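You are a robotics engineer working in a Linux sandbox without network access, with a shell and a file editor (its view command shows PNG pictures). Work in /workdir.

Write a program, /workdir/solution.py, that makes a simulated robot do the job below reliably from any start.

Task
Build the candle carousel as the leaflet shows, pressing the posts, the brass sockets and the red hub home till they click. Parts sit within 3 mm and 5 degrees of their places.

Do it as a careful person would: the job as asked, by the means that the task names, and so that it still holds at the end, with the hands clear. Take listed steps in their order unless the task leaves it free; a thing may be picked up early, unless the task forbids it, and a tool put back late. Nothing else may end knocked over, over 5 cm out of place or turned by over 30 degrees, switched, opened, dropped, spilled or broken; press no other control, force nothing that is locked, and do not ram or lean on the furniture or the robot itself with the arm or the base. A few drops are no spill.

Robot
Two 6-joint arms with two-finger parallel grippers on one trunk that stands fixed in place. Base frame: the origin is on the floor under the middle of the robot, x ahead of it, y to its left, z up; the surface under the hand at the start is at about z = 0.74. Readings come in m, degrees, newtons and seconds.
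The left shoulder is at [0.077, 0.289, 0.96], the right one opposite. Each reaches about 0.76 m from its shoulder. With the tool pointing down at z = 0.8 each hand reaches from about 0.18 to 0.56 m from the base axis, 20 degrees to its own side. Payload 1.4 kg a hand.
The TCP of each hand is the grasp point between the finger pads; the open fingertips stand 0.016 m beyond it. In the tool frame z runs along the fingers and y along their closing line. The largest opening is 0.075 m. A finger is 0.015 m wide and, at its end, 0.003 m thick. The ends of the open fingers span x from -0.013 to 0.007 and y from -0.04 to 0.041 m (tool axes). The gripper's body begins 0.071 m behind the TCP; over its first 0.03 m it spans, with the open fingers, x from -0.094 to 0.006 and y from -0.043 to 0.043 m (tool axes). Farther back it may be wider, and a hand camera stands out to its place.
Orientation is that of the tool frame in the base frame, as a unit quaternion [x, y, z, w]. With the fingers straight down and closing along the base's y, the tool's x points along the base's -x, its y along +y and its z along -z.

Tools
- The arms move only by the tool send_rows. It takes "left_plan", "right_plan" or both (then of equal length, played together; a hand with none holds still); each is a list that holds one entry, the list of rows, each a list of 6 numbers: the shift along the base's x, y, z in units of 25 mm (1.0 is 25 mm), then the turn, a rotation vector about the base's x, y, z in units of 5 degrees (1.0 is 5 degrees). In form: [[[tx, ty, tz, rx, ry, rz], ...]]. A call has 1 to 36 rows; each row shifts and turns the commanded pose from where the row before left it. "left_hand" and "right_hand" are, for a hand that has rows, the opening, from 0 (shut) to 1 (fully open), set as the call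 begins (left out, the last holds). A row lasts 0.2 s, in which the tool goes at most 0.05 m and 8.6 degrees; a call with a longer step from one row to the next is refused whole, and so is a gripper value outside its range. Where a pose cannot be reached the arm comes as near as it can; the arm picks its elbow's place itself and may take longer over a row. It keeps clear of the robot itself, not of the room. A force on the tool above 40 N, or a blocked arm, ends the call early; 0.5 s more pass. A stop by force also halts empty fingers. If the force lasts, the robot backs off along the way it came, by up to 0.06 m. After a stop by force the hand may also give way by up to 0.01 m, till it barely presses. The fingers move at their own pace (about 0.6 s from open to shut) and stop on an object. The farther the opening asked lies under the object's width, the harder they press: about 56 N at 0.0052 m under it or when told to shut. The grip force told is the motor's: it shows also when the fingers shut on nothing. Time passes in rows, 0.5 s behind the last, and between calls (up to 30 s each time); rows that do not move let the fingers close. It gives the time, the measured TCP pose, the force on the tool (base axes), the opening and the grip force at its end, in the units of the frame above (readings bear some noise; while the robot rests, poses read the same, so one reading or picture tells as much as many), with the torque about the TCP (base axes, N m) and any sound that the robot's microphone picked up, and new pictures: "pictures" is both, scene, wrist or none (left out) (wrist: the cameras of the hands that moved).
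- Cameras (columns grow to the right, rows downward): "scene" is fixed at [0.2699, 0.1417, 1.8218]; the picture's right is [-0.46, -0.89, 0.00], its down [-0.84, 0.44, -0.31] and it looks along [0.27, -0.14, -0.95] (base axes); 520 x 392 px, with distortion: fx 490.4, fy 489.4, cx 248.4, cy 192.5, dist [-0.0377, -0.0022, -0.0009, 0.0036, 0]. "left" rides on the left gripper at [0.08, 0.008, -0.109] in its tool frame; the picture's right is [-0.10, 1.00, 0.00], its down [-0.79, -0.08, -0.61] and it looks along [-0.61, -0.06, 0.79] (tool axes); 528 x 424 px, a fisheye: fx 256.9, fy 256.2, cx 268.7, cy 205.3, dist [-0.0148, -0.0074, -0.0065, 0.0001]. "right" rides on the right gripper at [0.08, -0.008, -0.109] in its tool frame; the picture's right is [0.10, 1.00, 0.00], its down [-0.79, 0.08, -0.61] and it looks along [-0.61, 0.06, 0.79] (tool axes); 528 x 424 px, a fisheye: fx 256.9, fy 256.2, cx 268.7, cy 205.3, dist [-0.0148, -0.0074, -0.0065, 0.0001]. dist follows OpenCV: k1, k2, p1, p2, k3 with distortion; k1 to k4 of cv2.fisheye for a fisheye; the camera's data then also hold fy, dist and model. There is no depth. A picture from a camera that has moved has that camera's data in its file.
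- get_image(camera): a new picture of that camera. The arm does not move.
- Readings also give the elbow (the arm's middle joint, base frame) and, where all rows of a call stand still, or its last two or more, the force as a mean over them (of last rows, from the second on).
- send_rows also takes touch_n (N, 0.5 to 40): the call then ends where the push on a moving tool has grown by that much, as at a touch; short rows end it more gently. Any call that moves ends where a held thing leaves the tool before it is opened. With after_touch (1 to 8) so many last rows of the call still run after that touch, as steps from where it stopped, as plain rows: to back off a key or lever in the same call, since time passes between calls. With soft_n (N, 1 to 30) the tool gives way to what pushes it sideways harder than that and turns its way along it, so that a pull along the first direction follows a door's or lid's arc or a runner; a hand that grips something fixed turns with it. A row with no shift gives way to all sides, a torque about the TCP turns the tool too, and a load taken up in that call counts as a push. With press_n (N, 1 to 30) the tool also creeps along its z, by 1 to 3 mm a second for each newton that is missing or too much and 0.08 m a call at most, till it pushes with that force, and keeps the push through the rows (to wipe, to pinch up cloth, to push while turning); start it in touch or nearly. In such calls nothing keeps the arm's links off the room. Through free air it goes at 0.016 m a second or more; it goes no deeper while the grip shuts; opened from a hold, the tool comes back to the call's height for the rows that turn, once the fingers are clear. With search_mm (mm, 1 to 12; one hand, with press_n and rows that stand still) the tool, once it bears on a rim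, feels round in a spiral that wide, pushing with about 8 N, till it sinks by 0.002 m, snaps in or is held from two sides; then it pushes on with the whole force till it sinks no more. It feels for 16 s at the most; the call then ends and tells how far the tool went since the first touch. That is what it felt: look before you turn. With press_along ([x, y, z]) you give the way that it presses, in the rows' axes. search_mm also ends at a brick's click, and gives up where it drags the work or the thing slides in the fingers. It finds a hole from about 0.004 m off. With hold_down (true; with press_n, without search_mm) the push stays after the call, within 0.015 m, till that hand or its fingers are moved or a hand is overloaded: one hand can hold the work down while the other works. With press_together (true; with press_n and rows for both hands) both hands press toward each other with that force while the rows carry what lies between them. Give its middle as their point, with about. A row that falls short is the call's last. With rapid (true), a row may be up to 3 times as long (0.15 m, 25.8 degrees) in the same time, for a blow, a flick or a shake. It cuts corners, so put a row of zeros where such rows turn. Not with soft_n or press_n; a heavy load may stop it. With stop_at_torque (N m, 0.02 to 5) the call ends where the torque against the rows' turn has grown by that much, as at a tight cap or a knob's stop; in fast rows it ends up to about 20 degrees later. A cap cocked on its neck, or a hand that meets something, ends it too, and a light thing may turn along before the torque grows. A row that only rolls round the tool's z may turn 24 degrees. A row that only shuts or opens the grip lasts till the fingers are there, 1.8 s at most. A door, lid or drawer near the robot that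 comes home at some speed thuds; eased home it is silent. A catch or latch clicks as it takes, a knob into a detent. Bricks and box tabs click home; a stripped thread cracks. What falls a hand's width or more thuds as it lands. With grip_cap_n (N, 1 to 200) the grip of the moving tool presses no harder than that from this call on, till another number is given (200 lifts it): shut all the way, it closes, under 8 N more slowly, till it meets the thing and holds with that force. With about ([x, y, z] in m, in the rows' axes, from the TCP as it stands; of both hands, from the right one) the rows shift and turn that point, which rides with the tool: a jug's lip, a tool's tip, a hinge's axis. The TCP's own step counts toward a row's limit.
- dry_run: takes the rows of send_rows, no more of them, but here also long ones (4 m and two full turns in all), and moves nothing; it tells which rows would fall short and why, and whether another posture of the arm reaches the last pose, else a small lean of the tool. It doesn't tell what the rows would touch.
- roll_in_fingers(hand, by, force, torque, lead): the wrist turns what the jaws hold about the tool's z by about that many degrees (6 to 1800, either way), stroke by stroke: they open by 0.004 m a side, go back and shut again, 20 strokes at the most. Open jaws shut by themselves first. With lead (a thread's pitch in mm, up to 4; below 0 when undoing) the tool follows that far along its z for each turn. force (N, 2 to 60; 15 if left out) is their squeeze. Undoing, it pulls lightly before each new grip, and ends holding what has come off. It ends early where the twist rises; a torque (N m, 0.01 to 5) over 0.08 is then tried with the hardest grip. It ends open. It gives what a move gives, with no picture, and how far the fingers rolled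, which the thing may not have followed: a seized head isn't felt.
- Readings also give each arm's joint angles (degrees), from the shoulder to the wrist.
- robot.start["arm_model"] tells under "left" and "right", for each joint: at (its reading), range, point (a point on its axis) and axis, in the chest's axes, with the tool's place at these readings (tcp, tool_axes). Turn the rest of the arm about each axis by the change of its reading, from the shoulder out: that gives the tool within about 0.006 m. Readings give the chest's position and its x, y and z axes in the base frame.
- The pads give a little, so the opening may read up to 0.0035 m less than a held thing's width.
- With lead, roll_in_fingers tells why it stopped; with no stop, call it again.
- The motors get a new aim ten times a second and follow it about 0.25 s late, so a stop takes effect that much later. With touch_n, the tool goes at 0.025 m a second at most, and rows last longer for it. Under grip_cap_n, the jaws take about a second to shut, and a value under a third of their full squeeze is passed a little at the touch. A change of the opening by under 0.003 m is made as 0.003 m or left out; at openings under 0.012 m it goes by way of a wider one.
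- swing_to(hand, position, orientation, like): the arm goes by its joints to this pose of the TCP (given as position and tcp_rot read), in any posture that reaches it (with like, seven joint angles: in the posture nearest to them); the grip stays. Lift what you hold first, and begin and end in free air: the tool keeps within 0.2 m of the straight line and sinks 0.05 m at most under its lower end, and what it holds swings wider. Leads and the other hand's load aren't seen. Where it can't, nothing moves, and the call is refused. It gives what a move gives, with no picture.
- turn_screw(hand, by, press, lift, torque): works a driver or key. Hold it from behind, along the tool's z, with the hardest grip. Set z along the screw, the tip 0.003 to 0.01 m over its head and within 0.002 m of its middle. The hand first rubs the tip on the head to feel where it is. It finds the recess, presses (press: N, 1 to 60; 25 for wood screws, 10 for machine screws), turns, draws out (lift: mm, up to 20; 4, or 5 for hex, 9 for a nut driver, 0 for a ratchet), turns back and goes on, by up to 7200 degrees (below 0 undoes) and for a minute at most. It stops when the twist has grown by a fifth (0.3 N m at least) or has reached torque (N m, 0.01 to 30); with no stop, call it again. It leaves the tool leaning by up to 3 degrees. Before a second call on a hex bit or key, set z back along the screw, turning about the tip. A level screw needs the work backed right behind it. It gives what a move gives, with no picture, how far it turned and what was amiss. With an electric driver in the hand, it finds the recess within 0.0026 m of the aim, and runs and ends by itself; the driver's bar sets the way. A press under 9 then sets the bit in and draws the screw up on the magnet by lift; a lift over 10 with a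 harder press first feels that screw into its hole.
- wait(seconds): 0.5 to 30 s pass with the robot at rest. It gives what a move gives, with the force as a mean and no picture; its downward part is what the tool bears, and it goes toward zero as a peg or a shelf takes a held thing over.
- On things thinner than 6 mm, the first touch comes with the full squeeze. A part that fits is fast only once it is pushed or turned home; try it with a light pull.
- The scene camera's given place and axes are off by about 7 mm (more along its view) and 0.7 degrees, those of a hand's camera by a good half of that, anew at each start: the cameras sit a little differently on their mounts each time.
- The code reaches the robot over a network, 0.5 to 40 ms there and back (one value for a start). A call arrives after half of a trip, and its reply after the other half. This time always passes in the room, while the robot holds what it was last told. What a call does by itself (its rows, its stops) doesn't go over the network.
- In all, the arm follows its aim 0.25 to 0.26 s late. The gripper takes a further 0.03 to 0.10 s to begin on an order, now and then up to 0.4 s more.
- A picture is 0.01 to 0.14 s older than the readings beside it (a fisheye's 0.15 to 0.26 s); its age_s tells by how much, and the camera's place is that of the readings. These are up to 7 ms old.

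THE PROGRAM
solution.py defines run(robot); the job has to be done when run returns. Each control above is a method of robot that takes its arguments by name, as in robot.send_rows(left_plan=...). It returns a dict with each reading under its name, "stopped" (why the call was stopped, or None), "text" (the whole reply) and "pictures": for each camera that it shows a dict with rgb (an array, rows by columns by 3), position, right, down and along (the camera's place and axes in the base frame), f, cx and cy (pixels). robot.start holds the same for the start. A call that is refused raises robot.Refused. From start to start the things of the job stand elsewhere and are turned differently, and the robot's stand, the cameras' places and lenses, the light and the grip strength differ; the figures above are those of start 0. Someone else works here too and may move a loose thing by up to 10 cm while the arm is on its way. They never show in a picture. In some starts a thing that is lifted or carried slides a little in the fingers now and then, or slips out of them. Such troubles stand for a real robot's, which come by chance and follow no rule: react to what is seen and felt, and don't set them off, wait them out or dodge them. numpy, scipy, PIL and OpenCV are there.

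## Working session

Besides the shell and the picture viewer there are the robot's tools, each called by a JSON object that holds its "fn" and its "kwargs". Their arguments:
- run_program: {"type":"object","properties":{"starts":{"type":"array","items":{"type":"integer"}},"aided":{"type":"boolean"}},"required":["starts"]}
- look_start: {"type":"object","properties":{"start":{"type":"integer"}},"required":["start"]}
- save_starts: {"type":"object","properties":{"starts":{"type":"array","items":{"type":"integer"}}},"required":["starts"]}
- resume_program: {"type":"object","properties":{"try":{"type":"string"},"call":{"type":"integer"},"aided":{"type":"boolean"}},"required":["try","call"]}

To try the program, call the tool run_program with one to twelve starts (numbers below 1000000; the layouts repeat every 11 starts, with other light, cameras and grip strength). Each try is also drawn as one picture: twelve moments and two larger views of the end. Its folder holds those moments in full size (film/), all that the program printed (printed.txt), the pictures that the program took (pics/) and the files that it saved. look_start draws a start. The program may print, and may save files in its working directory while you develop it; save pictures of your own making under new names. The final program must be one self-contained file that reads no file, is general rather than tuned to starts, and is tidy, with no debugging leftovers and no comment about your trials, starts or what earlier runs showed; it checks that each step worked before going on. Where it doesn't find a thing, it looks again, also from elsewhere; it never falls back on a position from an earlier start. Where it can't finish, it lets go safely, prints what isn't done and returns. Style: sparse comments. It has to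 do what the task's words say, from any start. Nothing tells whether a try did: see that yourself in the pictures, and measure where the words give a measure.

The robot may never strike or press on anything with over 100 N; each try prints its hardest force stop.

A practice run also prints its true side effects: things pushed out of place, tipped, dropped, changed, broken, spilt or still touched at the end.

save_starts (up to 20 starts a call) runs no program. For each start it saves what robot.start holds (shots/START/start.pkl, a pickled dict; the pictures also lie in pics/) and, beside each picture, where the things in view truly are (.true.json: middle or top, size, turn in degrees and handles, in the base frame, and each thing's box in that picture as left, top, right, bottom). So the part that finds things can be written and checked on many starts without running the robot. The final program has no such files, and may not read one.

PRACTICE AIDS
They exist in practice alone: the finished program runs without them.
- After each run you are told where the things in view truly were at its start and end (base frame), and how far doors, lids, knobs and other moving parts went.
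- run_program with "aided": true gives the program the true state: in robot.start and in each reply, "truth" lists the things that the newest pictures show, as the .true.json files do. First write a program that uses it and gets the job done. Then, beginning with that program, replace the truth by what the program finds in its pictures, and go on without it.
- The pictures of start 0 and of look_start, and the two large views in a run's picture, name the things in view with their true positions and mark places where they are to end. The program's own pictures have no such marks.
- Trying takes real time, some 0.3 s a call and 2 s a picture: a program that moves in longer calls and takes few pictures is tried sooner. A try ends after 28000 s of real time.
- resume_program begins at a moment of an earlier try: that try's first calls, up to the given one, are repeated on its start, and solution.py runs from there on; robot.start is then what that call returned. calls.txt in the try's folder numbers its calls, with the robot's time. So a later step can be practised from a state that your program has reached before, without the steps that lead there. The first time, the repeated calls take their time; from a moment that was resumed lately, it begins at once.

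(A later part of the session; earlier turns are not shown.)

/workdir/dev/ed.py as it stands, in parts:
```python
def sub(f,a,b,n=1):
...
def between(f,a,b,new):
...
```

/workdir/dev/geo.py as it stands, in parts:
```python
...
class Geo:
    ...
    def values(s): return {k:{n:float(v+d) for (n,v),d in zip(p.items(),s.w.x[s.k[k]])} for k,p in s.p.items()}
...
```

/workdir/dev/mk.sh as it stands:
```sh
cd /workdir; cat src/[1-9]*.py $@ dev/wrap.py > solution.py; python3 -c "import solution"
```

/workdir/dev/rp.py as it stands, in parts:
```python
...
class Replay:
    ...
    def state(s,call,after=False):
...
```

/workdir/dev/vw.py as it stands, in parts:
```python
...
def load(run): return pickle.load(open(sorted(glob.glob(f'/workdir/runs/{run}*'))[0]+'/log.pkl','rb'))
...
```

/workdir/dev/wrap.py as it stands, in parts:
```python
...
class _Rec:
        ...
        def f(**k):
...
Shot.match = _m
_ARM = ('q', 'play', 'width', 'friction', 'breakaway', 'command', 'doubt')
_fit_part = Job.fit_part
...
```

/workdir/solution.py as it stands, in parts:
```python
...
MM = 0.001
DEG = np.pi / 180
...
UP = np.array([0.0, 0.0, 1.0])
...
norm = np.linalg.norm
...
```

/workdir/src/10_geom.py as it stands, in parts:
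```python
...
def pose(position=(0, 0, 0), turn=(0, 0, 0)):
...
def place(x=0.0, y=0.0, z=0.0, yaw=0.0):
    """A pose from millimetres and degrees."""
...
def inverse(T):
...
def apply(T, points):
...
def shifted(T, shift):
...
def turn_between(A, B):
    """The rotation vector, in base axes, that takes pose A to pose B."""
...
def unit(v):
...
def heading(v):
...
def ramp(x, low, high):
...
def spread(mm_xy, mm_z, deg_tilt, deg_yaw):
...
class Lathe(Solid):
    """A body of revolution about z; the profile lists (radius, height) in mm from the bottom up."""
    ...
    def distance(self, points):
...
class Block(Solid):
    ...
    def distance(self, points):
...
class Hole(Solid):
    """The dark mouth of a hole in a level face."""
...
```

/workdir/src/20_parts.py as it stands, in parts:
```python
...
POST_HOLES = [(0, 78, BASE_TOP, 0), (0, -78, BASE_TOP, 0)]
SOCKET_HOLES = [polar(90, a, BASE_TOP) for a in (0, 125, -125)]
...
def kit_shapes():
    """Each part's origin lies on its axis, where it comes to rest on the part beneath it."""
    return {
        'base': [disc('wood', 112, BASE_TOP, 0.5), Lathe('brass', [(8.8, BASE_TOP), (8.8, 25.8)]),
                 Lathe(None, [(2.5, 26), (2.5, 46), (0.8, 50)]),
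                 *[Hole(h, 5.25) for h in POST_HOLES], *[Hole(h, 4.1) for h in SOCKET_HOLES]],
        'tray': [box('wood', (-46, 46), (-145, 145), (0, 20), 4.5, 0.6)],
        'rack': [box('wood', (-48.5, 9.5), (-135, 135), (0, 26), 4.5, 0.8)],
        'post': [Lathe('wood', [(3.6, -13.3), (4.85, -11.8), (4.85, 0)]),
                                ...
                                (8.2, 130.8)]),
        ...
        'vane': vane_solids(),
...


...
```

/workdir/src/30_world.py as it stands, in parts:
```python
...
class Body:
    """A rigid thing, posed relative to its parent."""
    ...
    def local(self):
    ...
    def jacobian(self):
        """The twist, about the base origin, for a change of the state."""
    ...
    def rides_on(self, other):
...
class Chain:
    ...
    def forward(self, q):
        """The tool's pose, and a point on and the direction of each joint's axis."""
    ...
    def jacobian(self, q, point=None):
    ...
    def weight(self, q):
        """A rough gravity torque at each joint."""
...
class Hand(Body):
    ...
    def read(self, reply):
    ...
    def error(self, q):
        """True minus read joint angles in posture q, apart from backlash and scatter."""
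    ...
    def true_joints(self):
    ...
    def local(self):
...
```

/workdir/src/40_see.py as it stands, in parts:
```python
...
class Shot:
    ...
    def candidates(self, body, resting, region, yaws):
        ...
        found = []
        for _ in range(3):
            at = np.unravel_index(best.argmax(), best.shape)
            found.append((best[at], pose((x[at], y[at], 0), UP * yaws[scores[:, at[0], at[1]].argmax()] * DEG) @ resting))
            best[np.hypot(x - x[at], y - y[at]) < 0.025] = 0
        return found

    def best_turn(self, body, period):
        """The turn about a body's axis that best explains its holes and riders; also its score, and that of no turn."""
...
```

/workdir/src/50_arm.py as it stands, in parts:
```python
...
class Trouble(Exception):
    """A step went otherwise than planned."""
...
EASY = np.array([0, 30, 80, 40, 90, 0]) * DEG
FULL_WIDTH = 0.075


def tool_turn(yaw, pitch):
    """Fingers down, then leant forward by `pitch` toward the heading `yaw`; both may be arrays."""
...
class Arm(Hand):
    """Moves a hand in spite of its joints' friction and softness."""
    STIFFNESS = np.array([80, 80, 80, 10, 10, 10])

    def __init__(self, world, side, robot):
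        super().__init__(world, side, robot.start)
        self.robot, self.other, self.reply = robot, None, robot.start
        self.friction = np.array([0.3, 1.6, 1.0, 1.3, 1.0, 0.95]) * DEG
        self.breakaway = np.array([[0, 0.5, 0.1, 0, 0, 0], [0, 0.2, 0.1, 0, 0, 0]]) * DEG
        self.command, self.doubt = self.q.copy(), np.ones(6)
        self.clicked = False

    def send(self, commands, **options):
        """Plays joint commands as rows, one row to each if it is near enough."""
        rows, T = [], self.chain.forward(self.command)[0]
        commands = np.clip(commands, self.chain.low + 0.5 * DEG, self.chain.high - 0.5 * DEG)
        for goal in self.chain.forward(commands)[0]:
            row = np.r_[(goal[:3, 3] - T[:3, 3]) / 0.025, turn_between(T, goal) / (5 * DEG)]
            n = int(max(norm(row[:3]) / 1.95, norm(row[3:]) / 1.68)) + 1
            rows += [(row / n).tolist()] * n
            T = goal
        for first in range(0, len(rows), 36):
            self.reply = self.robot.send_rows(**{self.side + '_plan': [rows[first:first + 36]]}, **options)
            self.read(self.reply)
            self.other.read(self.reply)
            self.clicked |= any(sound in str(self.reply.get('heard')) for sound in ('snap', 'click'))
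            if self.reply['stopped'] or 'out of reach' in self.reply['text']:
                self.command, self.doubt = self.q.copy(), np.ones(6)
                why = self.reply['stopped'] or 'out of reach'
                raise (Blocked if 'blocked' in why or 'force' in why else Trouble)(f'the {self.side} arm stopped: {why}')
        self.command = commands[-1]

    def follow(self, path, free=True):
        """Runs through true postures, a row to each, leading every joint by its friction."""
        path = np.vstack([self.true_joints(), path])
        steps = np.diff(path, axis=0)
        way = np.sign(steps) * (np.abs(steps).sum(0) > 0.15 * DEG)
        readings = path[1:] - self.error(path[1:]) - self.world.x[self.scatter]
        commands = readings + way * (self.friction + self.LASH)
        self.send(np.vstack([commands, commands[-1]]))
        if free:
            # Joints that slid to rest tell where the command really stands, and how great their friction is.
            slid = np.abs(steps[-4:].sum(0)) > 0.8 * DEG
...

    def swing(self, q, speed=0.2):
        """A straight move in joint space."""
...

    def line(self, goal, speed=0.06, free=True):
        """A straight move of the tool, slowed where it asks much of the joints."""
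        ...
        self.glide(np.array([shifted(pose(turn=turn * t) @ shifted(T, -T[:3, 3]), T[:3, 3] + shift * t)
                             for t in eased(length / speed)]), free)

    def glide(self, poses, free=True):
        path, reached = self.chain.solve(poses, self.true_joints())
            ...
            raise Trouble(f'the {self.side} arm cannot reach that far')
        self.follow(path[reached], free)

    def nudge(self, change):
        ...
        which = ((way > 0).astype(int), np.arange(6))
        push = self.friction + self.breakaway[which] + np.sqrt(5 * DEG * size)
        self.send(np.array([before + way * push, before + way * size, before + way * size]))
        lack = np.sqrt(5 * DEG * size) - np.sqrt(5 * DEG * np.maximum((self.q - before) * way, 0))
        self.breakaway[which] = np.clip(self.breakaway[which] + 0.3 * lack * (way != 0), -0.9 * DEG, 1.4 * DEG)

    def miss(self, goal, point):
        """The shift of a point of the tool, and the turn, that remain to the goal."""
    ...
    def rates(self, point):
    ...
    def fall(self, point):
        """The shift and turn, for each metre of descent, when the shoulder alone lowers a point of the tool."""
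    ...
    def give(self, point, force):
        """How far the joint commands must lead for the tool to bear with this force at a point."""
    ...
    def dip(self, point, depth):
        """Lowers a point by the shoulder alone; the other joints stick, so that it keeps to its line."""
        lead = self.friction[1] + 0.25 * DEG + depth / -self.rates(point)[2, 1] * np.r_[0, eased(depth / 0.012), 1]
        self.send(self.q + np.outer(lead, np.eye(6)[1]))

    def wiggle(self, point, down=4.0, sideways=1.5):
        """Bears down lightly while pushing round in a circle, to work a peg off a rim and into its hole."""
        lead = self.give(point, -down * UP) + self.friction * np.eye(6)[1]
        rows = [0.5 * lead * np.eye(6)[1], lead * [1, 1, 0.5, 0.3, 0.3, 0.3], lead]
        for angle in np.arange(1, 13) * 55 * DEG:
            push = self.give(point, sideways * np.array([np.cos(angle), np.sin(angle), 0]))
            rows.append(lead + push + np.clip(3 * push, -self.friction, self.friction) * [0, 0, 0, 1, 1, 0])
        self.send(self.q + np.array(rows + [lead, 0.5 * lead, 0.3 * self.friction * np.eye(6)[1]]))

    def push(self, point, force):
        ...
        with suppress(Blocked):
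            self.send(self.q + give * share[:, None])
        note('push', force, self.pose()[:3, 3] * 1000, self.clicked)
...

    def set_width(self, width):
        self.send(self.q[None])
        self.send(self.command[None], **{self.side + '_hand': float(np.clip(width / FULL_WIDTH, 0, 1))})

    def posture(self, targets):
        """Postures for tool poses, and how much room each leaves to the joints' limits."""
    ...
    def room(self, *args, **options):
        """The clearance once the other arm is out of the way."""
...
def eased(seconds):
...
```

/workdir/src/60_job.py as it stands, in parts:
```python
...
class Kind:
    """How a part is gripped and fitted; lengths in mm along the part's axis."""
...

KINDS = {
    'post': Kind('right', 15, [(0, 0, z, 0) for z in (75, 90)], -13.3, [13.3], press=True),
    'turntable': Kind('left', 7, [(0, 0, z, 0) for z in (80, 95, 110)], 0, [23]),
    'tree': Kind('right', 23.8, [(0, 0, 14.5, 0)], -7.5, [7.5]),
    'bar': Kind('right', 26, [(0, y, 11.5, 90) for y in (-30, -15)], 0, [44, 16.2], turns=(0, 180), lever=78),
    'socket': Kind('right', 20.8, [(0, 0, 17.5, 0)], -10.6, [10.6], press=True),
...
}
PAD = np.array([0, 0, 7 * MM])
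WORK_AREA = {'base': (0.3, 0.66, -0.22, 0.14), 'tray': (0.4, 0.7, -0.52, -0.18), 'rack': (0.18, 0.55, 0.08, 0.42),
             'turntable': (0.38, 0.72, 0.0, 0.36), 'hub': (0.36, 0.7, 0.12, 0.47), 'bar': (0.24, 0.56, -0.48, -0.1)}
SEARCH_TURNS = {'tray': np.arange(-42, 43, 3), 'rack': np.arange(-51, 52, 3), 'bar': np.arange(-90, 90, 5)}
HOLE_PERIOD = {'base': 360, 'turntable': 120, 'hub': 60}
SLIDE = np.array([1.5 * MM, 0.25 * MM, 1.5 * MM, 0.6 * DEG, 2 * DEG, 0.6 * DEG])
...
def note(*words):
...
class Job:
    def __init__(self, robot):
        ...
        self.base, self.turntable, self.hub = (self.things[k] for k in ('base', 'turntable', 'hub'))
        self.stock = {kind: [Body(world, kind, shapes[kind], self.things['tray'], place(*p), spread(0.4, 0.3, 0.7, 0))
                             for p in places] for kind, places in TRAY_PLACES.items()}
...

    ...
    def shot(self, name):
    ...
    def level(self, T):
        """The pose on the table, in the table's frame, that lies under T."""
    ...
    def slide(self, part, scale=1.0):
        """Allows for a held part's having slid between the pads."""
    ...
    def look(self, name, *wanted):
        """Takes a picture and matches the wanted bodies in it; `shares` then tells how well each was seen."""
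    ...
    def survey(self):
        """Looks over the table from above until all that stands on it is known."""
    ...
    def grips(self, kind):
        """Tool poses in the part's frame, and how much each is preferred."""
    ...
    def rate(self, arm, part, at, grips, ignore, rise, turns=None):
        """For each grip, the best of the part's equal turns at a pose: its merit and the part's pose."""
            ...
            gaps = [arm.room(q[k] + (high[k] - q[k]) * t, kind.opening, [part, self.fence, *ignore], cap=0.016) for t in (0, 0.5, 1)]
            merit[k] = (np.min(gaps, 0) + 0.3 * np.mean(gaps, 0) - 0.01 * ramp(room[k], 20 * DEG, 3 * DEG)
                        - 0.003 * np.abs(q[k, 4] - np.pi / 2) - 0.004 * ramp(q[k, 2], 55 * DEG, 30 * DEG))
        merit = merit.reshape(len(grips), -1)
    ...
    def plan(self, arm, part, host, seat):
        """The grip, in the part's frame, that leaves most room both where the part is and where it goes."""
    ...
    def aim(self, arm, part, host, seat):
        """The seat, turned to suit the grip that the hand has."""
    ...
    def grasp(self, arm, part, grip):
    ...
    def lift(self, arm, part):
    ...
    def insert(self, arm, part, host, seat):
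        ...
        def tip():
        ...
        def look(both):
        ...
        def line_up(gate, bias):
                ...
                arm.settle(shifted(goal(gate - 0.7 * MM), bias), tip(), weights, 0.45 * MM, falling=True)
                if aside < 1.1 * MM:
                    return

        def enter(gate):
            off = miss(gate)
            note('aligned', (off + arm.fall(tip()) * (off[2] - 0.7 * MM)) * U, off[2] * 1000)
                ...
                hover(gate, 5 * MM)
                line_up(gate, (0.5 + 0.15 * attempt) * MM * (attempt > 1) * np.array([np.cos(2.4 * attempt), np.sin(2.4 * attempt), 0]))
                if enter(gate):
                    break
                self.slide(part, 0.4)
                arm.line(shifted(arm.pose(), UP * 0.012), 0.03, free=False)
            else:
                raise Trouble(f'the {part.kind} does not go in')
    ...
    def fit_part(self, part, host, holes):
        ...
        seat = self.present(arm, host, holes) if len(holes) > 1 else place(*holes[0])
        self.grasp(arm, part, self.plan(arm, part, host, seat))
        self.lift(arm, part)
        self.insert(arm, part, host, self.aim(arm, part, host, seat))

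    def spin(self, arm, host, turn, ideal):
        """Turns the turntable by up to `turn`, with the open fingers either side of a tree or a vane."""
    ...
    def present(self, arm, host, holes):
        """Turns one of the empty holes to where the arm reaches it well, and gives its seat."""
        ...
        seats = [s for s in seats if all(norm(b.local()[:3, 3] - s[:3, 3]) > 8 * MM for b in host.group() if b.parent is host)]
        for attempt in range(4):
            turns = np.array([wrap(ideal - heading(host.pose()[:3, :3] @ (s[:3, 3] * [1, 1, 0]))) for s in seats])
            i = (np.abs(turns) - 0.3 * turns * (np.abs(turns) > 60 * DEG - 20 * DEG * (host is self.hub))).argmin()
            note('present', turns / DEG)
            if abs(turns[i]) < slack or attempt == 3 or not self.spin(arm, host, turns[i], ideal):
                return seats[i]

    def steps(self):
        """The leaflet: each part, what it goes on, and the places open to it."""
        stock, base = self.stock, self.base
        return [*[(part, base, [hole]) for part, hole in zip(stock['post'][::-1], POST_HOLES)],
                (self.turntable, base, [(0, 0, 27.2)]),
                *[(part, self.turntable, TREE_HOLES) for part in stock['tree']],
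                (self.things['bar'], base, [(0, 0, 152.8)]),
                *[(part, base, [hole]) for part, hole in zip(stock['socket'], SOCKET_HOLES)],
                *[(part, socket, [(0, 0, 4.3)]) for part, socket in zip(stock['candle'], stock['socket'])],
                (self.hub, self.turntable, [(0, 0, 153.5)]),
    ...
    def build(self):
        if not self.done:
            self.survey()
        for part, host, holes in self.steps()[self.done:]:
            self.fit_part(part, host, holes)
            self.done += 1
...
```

View /workdir/view/a.png

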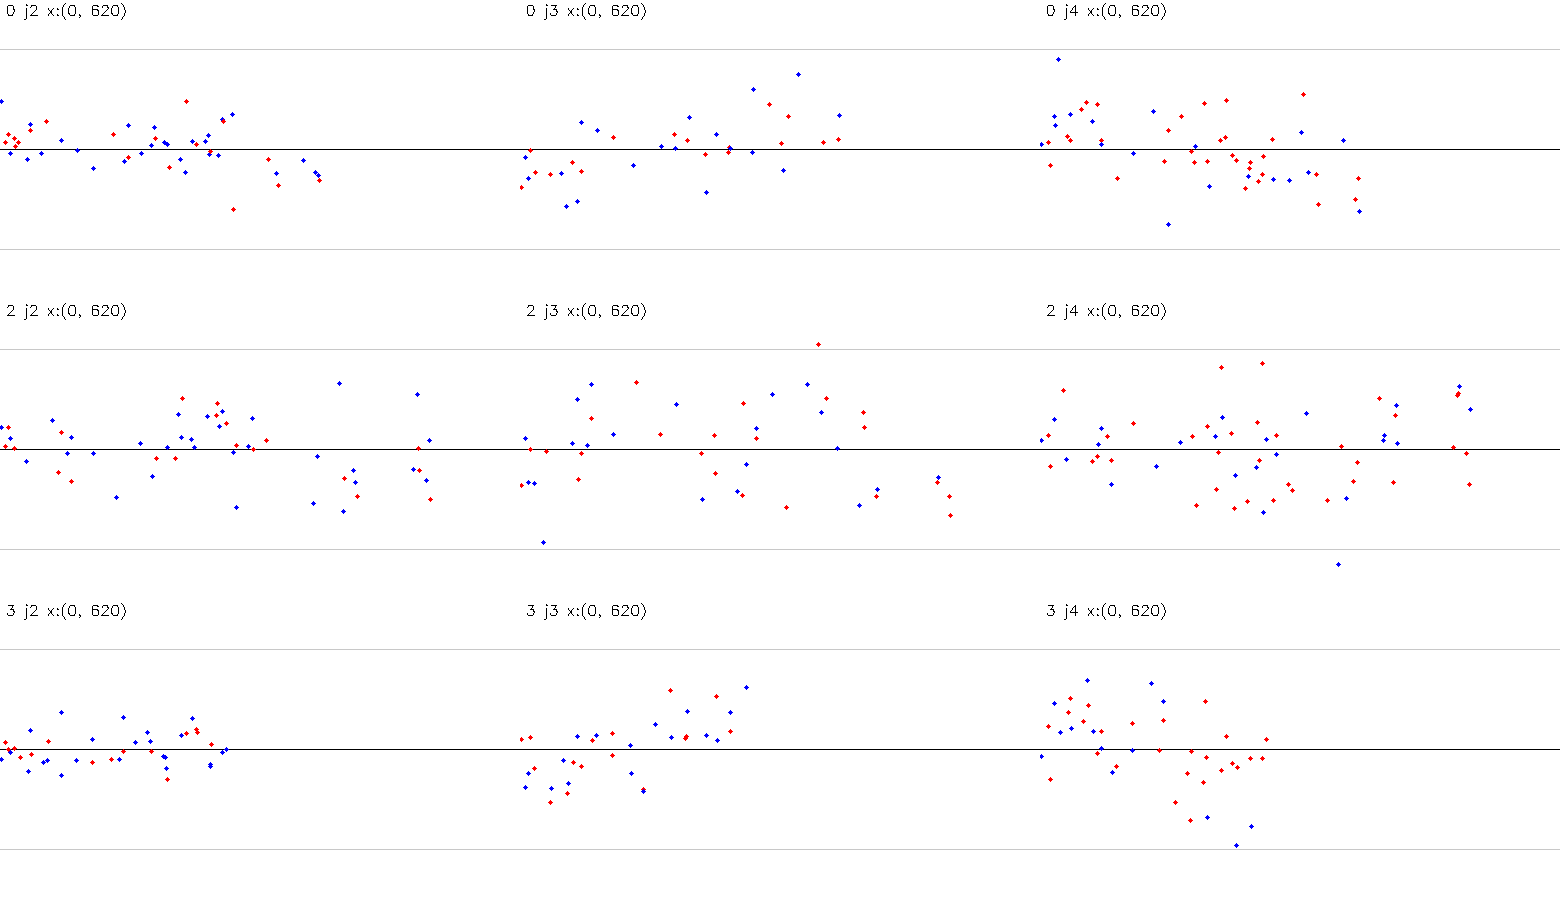

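```bash
cd /workdir/dev; export OMP_NUM_THREADS=1; python3 - <<'E'
from ed import *
between('a','    STIFFNESS = np.array','    def swing(self','''    STIFFNESS = np.array([80, 80, 80, 10, 10, 10])
    # The lead that a sliding joint's command needs: when bare, for each N m of load, and against gravity.
    FRICTION = np.array([[0.36, 0.45, 0.67, 1.24, 1.12, 0.9], [0, 0.13, 0.08, 0.2, 0.2, 0.15],
                         [0, -0.03, -0.03, -0.2, -0.25, -0.07]]) * DEG
    DRIFT = np.diag(spread(0.15, 0.15, 0.03, 0.03) ** 2)

    def __init__(self, world, side, robot):
        super().__init__(world, side, robot.start)
        self.robot, self.other, self.reply = robot, None, robot.start
        self.breakaway = np.array([[0, 0.2, 0.1, 0, 0, 0]] * 2) * DEG
        self.command, self.doubt = self.q.copy(), 50 * self.DRIFT
        self.clicked = False

    def friction(self, q):
        return self.FRICTION[0] + self.FRICTION[1] * np.abs(self.chain.weight(q))

    def idle(self, q):
        """The command under which the joints rest at q without strain."""
        return q + self.FRICTION[2] * self.chain.weight(q)

    def send(self, commands, **options):
        """Plays joint commands as rows, one row to each if it is near enough."""
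        rows, T = [], self.chain.forward(self.command)[0]
        commands = np.clip(commands, self.chain.low + 0.5 * DEG, self.chain.high - 0.5 * DEG)
        for goal in self.chain.forward(commands)[0]:
            row = np.r_[(goal[:3, 3] - T[:3, 3]) / 0.025, turn_between(T, goal) / (5 * DEG)]
            n = int(max(norm(row[:3]) / 1.95, norm(row[3:]) / 1.68)) + 1
            rows += [(row / n).tolist()] * n
            T = goal
        for first in range(0, len(rows), 36):
            self.reply = self.robot.send_rows(**{self.side + '_plan': [rows[first:first + 36]]}, **options)
            self.read(self.reply)
            self.other.read(self.reply)
            self.doubt = self.doubt + self.DRIFT
            self.clicked |= any(sound in str(self.reply.get('heard')) for sound in ('snap', 'click'))
            if self.reply['stopped'] or 'out of reach' in self.reply['text']:
                self.command, self.doubt = self.q.copy(), 400 * self.DRIFT
                why = self.reply['stopped'] or 'out of reach'
                raise (Blocked if 'blocked' in why or 'force' in why else Trouble)(f'the {self.side} arm stopped: {why}')
        self.command = commands[-1]

    def reckon(self, way):
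        """Joints that slid to rest this way tell where the robot's slowly drifting command really stands."""
        per_twist = np.linalg.inv(self.chain.jacobian(self.q))
        H = per_twist[way != 0]
        over = (self.idle(self.q) + way * self.friction(self.q) - self.command)[way != 0]
        gain = self.doubt @ H.T @ np.linalg.inv(H @ self.doubt @ H.T + (0.22 * DEG) ** 2 * np.eye(len(H)))
        self.command = self.command + per_twist @ gain @ np.clip(over, -1.2 * DEG, 1.2 * DEG)
        self.doubt = self.doubt - gain @ H @ self.doubt

    def follow(self, path, free=True, force=np.zeros(3)):
        """Runs through true postures, a row to each, leading every joint by its friction."""
        path = np.vstack([self.true_joints(), path])
        steps = np.diff(path, axis=0)
        way = np.sign(steps) * (np.abs(steps).sum(0) > 0.15 * DEG)
        readings = path[1:] - self.error(path[1:]) - self.world.x[self.scatter]
        commands = self.idle(readings) + way * (self.friction(readings) + self.LASH) + self.give(PAD, force)
        self.send(np.vstack([commands, commands[-1]]))
        if free:
            self.reckon(way[-1] * (np.abs(steps[-4:].sum(0)) > 0.8 * DEG))

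''')
sub('a','''        push = self.friction + self.breakaway[which] + np.sqrt(5 * DEG * size)
        self.send(np.array([before + way * push, before + way * size, before + way * size]))
        lack = np.sqrt(5 * DEG * size) - np.sqrt(5 * DEG * np.maximum((self.q - before) * way, 0))
        self.breakaway[which] = np.clip(self.breakaway[which] + 0.3 * lack * (way != 0), -0.9 * DEG, 1.4 * DEG)
''','''        push = self.friction(before) + self.breakaway[which] + np.sqrt(5 * DEG * size)
        self.send(self.idle(before) + way * np.array([push, size, size]))
        moved = self.q - before
        lack = np.sqrt(5 * DEG * size) - np.sqrt(5 * DEG * np.maximum(moved * way, 0))
        self.breakaway[which] = np.clip(self.breakaway[which] + 0.3 * lack * (way != 0), -0.9 * DEG, 1.4 * DEG)
        self.reckon(np.sign(moved) * (way == 0) * (np.abs(moved) > 0.6 * DEG))
''')
sub('a','''        lead = self.friction[1] + 0.25 * DEG + depth / -self.rates(point)[2, 1] * np.r_[0, eased(depth / 0.012), 1]
        self.send(self.q + np.outer(lead, np.eye(6)[1]))''','''        lead = self.friction(self.q)[1] + 0.3 * DEG + depth / -self.rates(point)[2, 1] * np.r_[0, eased(depth / 0.012), 1]
        self.send(self.idle(self.q) + np.outer(lead, SHOULDER))''')
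sub('a','''        lead = self.give(point, -down * UP) + self.friction * np.eye(6)[1]
        rows = [0.5 * lead * np.eye(6)[1], lead''','''        friction = self.friction(self.q)
        lead = self.give(point, -down * UP) + friction * SHOULDER
        rows = [0.5 * lead * SHOULDER, lead''')
sub('a','np.clip(3 * push, -self.friction, self.friction)','np.clip(3 * push, -friction, friction)')
sub('a','''self.send(self.q + np.array(rows + [lead, 0.5 * lead, 0.3 * self.friction * np.eye(6)[1]]))''','''self.send(self.idle(self.q) + np.array(rows + [lead, 0.5 * lead, 0.3 * friction * SHOULDER]))''')
sub('a','self.send(self.q + give * share[:, None])','self.send(self.idle(self.q) + give * share[:, None])')
sub('a','        self.send(self.q[None])\n','        self.send(self.idle(self.q)[None])\n')
sub('a','FULL_WIDTH = 0.075\n','SHOULDER = np.eye(6)[1]\nFULL_WIDTH = 0.075\nPAD = np.array([0, 0, 7 * MM])\n')
sub('j','PAD = np.array([0, 0, 7 * MM])\n','')
s=open('wrap.py').read().replace("'friction', ","");open('wrap.py','w').write(s)
E
sh mk.sh; cat t6.py; cat lib.py | head -30
```

```text
from lib import *
import time
class R: start=pickle.load(open('/workdir/shots/0/start.pkl','rb'))
def show(j,part,host,seat,name):
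    kind=KINDS[part.kind]; arm=j.arms[kind.side]
    for a in j.arms.values():
        way=1 if a.side=='left' else -1
        a.q=a.posture(shifted(tool_turn(way*0.5,0.1),(0.24,way*0.43,0.98)))[0]
    g,l=j.grips(part.kind); t=time.time()
    m,sp=j.rate(arm,part,host.pose()@seat,g,[],kind.depth+0.015,kind.press>0)
    i=m.argmax()
    print('  %-10s'%name,' '.join('%3.0f'%v if v>-900 else '  -' for v in m*1000),'| q',np.round(arm.posture(sp[i]@g[i])[0]/DEG),'head %.0f'%(heading(sp[i][:3,0])/DEG),'%.1fs'%(time.time()-t))
def put(p,h,s): p.put(h,s,np.zeros(6))
for x,y,yaw in ((0.464,-0.04,6),(0.538,-0.04,1),(0.529,-0.039,-6)):
    print(x,y,yaw)
    j=Job(R); b=j.base; put(b,j.table,place((x-0.5)*1000,y*1000,0,yaw))
    for p,h in zip(j.stock['post'],POST_HOLES): show(j,p,b,place(*h),'post'); put(p,b,place(*h))
    show(j,j.turntable,b,place(z=26),'turntable'); put(j.turntable,b,place(z=26))
    for a in (100,120,180,240,260): show(j,j.stock['tree'][0],j.turntable,place(*polar(37,a,10)),'tree%d'%a)
    for p,h in zip(j.stock['tree'],TREE_HOLES): put(p,j.turntable,place(*h))
    show(j,j.things['bar'],b,place(z=152),'bar'); put(j.things['bar'],b,place(z=152))
    for p,h in zip(j.stock['socket'],SOCKET_HOLES): show(j,p,b,place(*h),'socket%d'%h[3]); put(p,b,place(*h))
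    for p,h in zip(j.stock['candle'],j.stock['socket']): show(j,p,h,place(z=3.5),'candle'); put(p,h,place(z=3.5))
    show(j,j.hub,j.turntable,place(z=153),'hub'); put(j.hub,j.turntable,place(z=153))
    for i,(p,h) in enumerate(zip(j.stock['vane'][1:],VANE_HOLES[1:])): put(p,j.hub,place(*h))
    for a in (-90,-60,-30,0,30,180):
        put(j.turntable,b,place(z=26,yaw=a)); show(j,j.stock['vane'][0],j.hub,place(*VANE_HOLES[0]),'vane%d'%a)
import glob, pickle, sys, os
sys.path.insert(0,'/workdir/dev')
from vw import *
for f in sorted(glob.glob('/workdir/src/[0-9]*.py')): exec(compile(open(f).read(),f,'exec'))
np.set_printoptions(precision=2,suppress=True,linewidth=190)
def overlay(shot,bodies,scale=2,rgb=None,wire=False):
    im=cv2.resize(shot.lens['rgb'],None,fx=scale,fy=scale,interpolation=cv2.INTER_CUBIC) if rgb is None else rgb
    P=lambda u:tuple(int(v) for v in np.round((np.array(u)+0.5)*scale-0.5))
    if wire:
        for b in bodies:
            for s in b.solids:
                k=s.outline(apply(inverse(b.pose()),shot.camera.pose()[:3,3]))
                for a,c in zip(s.a[k],s.b[k]):
                    uv,ok=shot.project(apply(b.pose(),np.linspace(a,c,8)))
                    for i in range(7):
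                        if ok[i] and ok[i+1]: cv2.line(im,P(uv[i]),P(uv[i+1]),(0,255,255),1)
        return im
    o=shot.outline(bodies)
    if o is None: return im
    off,m=shot.edges(o); w=(m*np.exp(-0.5*(off/0.9)**2)).sum(0)
    for u,a,pl in zip(o['uv'],w,o['plain']):
        cv2.circle(im,P(u),1 if scale>2 else 0,(0,255,255) if a>0.1 else (0,0,255) if pl else (255,0,255),-1)
    return im
def truth(r,name): return [t for t in r.get('truth',[]) if name in t['name']]
```

```bash
cd /workdir/dev; export OMP_NUM_THREADS=1; cat > t6.py <<'E'
from rp import *
def put(p,h,s): p.put(h,s,np.zeros(6))
def show(j,part,host,seat):
    kind=KINDS[part.kind]; arm=j.arms[kind.side]
    g,l=j.grips(part.kind)
    t,sp=j.rate(arm,part,part.pose(),g,[],0.03); f,fs=j.rate(arm,part,host.pose()@seat,g,[],kind.depth+0.015)
    i=(np.minimum(t,f)+0.2*(t+f)+l).argmax()
    q=arm.posture(shifted(fs[i]@g[i],UP*kind.depth))[0]/DEG; q0=arm.posture(sp[i]@g[i])[0]/DEG
    put(part,host,seat)
    return '%s p%.0f %.0f/%.0f e%.0f/%.0f'%(part.kind[:4],np.arccos(-g[i][2,2])/DEG,max(t[i]*1e3,-99),max(f[i]*1e3,-99),q0[2],q[2])
def evaluate(run,x,y):
    r=Replay(run); j=r.job; c=[c for c in pickle.load(open(f'/workdir/runs/{r.run}/ck.pkl','rb')).values() if c['done']==0][0]
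    r.state(c['n'],after=True); j.world.P=c['P']; b=j.base
    for a in j.arms.values():
        way=1 if a.side=='left' else -1
        a.q=a.posture(shifted(tool_turn(way*0.5,0.1),(0.24,way*0.43,0.98)))[0]
    T=b.pose(); T[:2,3]=x,y; put(b,j.table,j.level(T)); out=[]
    for n,(p,h,holes) in enumerate(j.steps()):
        seat=place(*holes[0])
        if p.kind=='tree': seat=place(*holes[n-3]); put(j.turntable,b,place(z=27.2,yaw=175-holes[n-3][3]))
        if p.kind=='vane':
            seat=place(*holes[n-14]); a=j.arms['left']
            put(j.turntable,b,place(z=27.2,yaw=(heading(b.pose()[:3,3]-a.chain.points[0])-heading(b.pose()[:3,0]))/DEG-8-holes[n-14][3]))
        if n in (3,4,10,15,17,18): put(p,h,seat)
        else: out.append(show(j,p,h,seat))
    print(x,y,' | '.join(out),flush=True)
for xy in sys.argv[2:]: evaluate(sys.argv[1],*map(float,xy.split(',')))
E
(python3 t6.py 018_start4 0.47,-0.02 0.44,-0.02 0.41,-0.02 > /tmp/a & python3 t6.py 018_start4 0.47,0.02 0.44,0.02 0.41,0.02 > /tmp/b; wait; cat /tmp/a /tmp/b)
```

```text
0.47 -0.02 post p60 20/21 e108/113 | post p32 21/21 e68/103 | turn p40 21/21 e95/92 | tree p60 7/6 e124/131 | bar p36 6/19 e127/64 | sock p32 10/8 e91/52 | sock p60 11/10 e119/125 | sock p44 10/9 e99/132 | cand p56 21/21 e103/121 | cand p44 21/20 e84/131 | hub p28 10/21 e95/56 | vane p36 2/10 e141/52 | vane p32 -2/1 e146/38 | vane p32 -1/1 e143/38
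0.44 -0.02 post p60 20/21 e108/119 | post p32 21/21 e68/111 | turn p36 21/21 e89/93 | tree p48 6/5 e113/127 | bar p28 6/19 e125/68 | sock p24 10/10 e78/56 | sock p60 11/10 e119/130 | sock p40 10/8 e94/131 | cand p56 21/21 e103/127 | cand p40 21/20 e77/131 | hub p28 10/21 e95/67 | vane p32 3/9 e137/54 | vane p28 0/3 e142/41 | vane p28 1/3 e139/41
0.41 -0.02 post p60 20/21 e108/125 | post p32 21/21 e68/118 | turn p36 21/21 e89/100 | tree p48 6/5 e113/129 | bar p24 7/20 e124/74 | sock p24 10/10 e78/69 | sock p56 11/10 e116/132 | sock p52 10/8 e108/127 | cand p56 21/20 e103/131 | cand p40 21/19 e77/131 | hub p28 10/21 e95/76 | vane p28 5/8 e133/55 | vane p24 2/3 e137/43 | vane p24 3/3 e135/43
0.47 0.02 post p60 20/21 e108/104 | post p32 21/21 e68/98 | turn p48 21/21 e106/111 | tree p60 7/6 e124/124 | bar p36 6/19 e127/57 | sock p36 10/8 e97/55 | sock p60 11/10 e119/116 | sock p48 10/10 e104/132 | cand p56 21/21 e103/113 | cand p48 21/21 e89/131 | hub p28 10/21 e95/67 | vane p32 3/9 e137/54 | vane p28 0/3 e142/41 | vane p28 1/4 e139/41
0.44 0.02 post p60 20/21 e108/111 | post p32 21/21 e68/105 | turn p40 21/21 e95/106 | tree p60 7/6 e124/130 | bar p32 6/19 e126/65 | sock p28 10/9 e85/52 | sock p60 11/10 e119/122 | sock p44 10/9 e99/129 | cand p56 21/20 e103/118 | cand p44 21/20 e84/130 | hub p28 10/21 e95/77 | vane p28 5/8 e133/57 | vane p24 2/4 e137/45 | vane p24 3/4 e135/45
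0.41 0.02 post p60 20/21 e108/117 | post p32 21/21 e68/112 | turn p40 21/21 e95/113 | tree p48 6/5 e113/122 | bar p24 7/19 e124/66 | sock p24 10/10 e78/58 | sock p60 11/10 e119/127 | sock p44 10/8 e99/131 | cand p56 21/20 e103/123 | cand p40 21/20 e77/129 | hub p28 10/21 e95/85 | vane p28 5/8 e133/67 | vane p24 2/7 e137/59 | vane p24 3/7 e135/59
```

```bash
cd /workdir/dev; export OMP_NUM_THREADS=1; python3 - <<'E'
from ed import *
sub('j','''            merit[k] = (np.min(gaps, 0) + 0.3 * np.mean(gaps, 0) - 0.01 * ramp(room[k], 20 * DEG, 3 * DEG)
                        - 0.003 * np.abs(q[k, 4] - np.pi / 2) - 0.004 * ramp(q[k, 2], 55 * DEG, 30 * DEG))''','''            merit[k] = (np.min(gaps, 0) + 0.3 * np.mean(gaps, 0) - 0.005 * ramp(room[k], 12 * DEG, 3 * DEG)
                        - 0.003 * np.abs(q[k, 4] - np.pi / 2) - 0.008 * ramp(high[k, 2], 60 * DEG, 20 * DEG))''')
sub('p','''                 Lathe(None, [(2.5, 26), (2.5, 46), (0.8, 50)]),
                 *[Hole(h, 5.25) for h in POST_HOLES], *[Hole(h, 4.1) for h in SOCKET_HOLES]],''','''                 *[Hole(h, 5.25) for h in POST_HOLES], *[Hole(h, 4.1) for h in SOCKET_HOLES]],
        'pin': [Lathe(None, [(2.5, 0), (2.5, 20), (0.8, 24)])],''')
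sub('j','''KINDS = {
''','''KINDS = {
    'pin': Kind('right', 5, [(0, 0, 17, 0)], 0, [0]),
''')
sub('j','''        self.stock = {kind''','''        self.pin = Body(world, 'pin', shapes['pin'], self.base, place(z=26), np.zeros(6))
        self.stock = {kind''')
sub('j','''HOLE_PERIOD =''','''BEST_PLACE = np.array([0.435, 0.0])
HOLE_PERIOD =''')
sub('a','''    def line(self, goal, speed=0.06, free=True):''','''    def line(self, goal, speed=0.06, **options):''')
sub('a','''for t in eased(length / speed)]), free)''','''for t in eased(length / speed)]), **options)''')
sub('a','''    def glide(self, poses, free=True):''','''    def glide(self, poses, **options):''')
sub('a','''self.follow(path[reached], free)''','''self.follow(path[reached], **options)''')
sub('j','''    def spin(self, arm''','''    def draw_base(self):
        """Slides the base, by its pin or by a post, to where both arms reach all of it well."""
        base, arm, here = self.base, self.arms['right'], self.base.pose()[:3, 3]
        offsets = np.stack(np.meshgrid(*[np.linspace(-0.08, 0.08, 17)] * 2), -1).reshape(-1, 2)
        shifts = np.c_[BEST_PLACE + offsets - here[:2], np.zeros(len(offsets))]
        track = here + UP * 0.01 + np.linspace(0, 1, 9)[:, None, None] * shifts
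        gaps = np.min([s.distance(apply(inverse(b.pose()), track)) for b in self.world.bodies
                       if b.present() and b.rides_on(self.table) and not b.rides_on(base) for s in b.solids if s.hides], 0)
        gaps -= base.solids[0].radius
        cost = norm(offsets, axis=1) + 2 * np.maximum(0.045 - gaps[-1], 0) + (gaps.min(0) < min(gaps[0, 0] - MM, 0.012))
        shift = shifts[cost.argmin()]
        if norm(shift) < 0.025 or cost.min() > 1:
            return
        posts = [p for p in self.stock['post'] if p.parent is base]
        handle = min(posts, key=lambda p: p.pose()[1, 3]) if self.turntable.parent is base else self.pin
        seat, kind = handle.local(), KINDS[handle.kind]
        self.grasp(arm, handle, self.plan(arm, handle, self.table, inverse(self.table.pose()) @ shifted(handle.pose(), shift)))
        arm.line(shifted(arm.pose(), shift), 0.03, free=False, force=2 * unit(shift))
        arm.send(arm.idle(arm.q)[None])
        base.put(self.table, self.level(shifted(base.pose(), handle.pose()[:3, 3] - (base.pose() @ seat)[:3, 3])), spread(4, 0.2, 0.1, 4))
        note('drawn base', shift * 1000, (base.pose()[:3, 3] - here) * 1000, handle.pose()[:3, 3] * 1000)
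        handle.put(base, seat, spread(0.2, 0.2, 0.3, 0))
        arm.set_width(kind.opening)
        arm.line(shifted(arm.pose(), UP * 0.032), 0.04)
        self.look(arm.side, base)
        note('base now', self.world.x[base.k] * U, base.pose()[:3, 3] * 1000)

    def spin(self, arm''')
sub('j','''            self.survey()
''','''            self.survey()
            self.draw_base()
''')
E
sh mk.sh; python3 t6.py 018_start4 0.435,0.0
```

```text
Traceback (most recent call last):
  File "/workdir/dev/t6.py", line 27, in <module>
    for xy in sys.argv[2:]: evaluate(sys.argv[1],*map(float,xy.split(',')))
                            ~~~~~~~~^^^^^^^^^^^^^^^^^^^^^^^^^^^^^^^^^^^^^^^
  File "/workdir/dev/t6.py", line 25, in evaluate
    else: out.append(show(j,p,h,seat))
                     ~~~~^^^^^^^^^^^^
  File "/workdir/dev/t6.py", line 6, in show
    t,sp=j.rate(arm,part,part.pose(),g,[],0.03); f,fs=j.rate(arm,part,host.pose()@seat,g,[],kind.depth+0.015)
         ~~~~~~^^^^^^^^^^^^^^^^^^^^^^^^^^^^^^^^
  File "/workdir/src/60_job.py", line 251, in rate
    gaps = [arm.room(q[k] + (high[k] - q[k]) * t, kind.opening, [part, self.fence, *ignore], cap=0.016) for t in (0, 0.5, 1)]
            ~~~~~~~~^^^^^^^^^^^^^^^^^^^^^^^^^^^^^^^^^^^^^^^^^^^^^^^^^^^^^^^^^^^^^^^^^^^^^^^^^^^^^^^^^^^
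  File "/workdir/src/50_arm.py", line 239, in room
    gap = self.clearance(*args, **options)
  File "/workdir/src/50_arm.py", line 207, in clearance
    things = [(s, b.pose()) for b in self.world.bodies if b.present() and not b.rides_on(self) and b not in ignore
                  ~~~~~~^^
  File "/workdir/src/30_world.py", line 43, in pose
    return self.local() if self.parent is None else self.parent.pose() @ self.local()
                                                                         ~~~~~~~~~~^^
  File "/workdir/src/30_world.py", line 39, in local
    x = self.world.x[self.k]
        ~~~~~~~~~~~~^^^^^^^^
IndexError: index 198 is out of bounds for axis 0 with size 198
```

```bash
cd /workdir/dev; export OMP_NUM_THREADS=1; python3 - <<'E'
from ed import *
sub('j','''                if aside < 1.1 * MM:
                    return
''','''                if aside < 1.1 * MM:
                    break
            off = miss(gate)
            return -0.012 < off[2] < 0 and norm((off + arm.fall(tip()) * off[2])[:2]) < 3.5 * MM
''')
sub('j','''                line_up(gate, (0.5 + 0.15 * attempt) * MM * (attempt > 1) * np.array([np.cos(2.4 * attempt), np.sin(2.4 * attempt), 0]))
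                if enter(gate):
                    break
                self.slide(part, 0.4)
                arm.line(shifted(arm.pose(), UP * 0.012), 0.03, free=False)
''','''                bias = (0.5 + 0.15 * attempt) * MM * (attempt > 1) * np.array([np.cos(2.4 * attempt), np.sin(2.4 * attempt), 0])
                if line_up(gate, bias) and enter(gate):
                    break
                self.slide(part, 0.4)
                arm.line(shifted(arm.pose(), UP * max(miss(gate)[2] + 0.012, 0)), 0.03, free=False)
''')
sub('j','''        self.grasp(arm, part, self.plan(arm, part, host, seat))
        self.lift(arm, part)
        self.insert(arm, part, host, self.aim(arm, part, host, seat))
''','''        for attempt in range(4):
            try:
                if part.parent is not arm:
                    self.grasp(arm, part, self.plan(arm, part, host, seat))
                    self.lift(arm, part)
                return self.insert(arm, part, host, self.aim(arm, part, host, seat))
            except Trouble as trouble:
                note('TROUBLE', trouble)
                if 'left the tool' in str(trouble):
                    self.shot('scene'), self.robot.wait(seconds=2), self.shot(arm.side), self.shot('scene')
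                    raise
                if part.parent is host:
                    return
                arm.line(shifted(arm.pose(), UP * 0.025), 0.04, free=False)
        raise Trouble('gave up')
''')
sub('j','''            self.draw_base()
''','''            for _ in range(3):
                try:
                    self.draw_base()
                    break
                except Trouble as trouble:
                    note('TROUBLE', trouble)
''')
E
sh mk.sh
```

```text
(no output)
```

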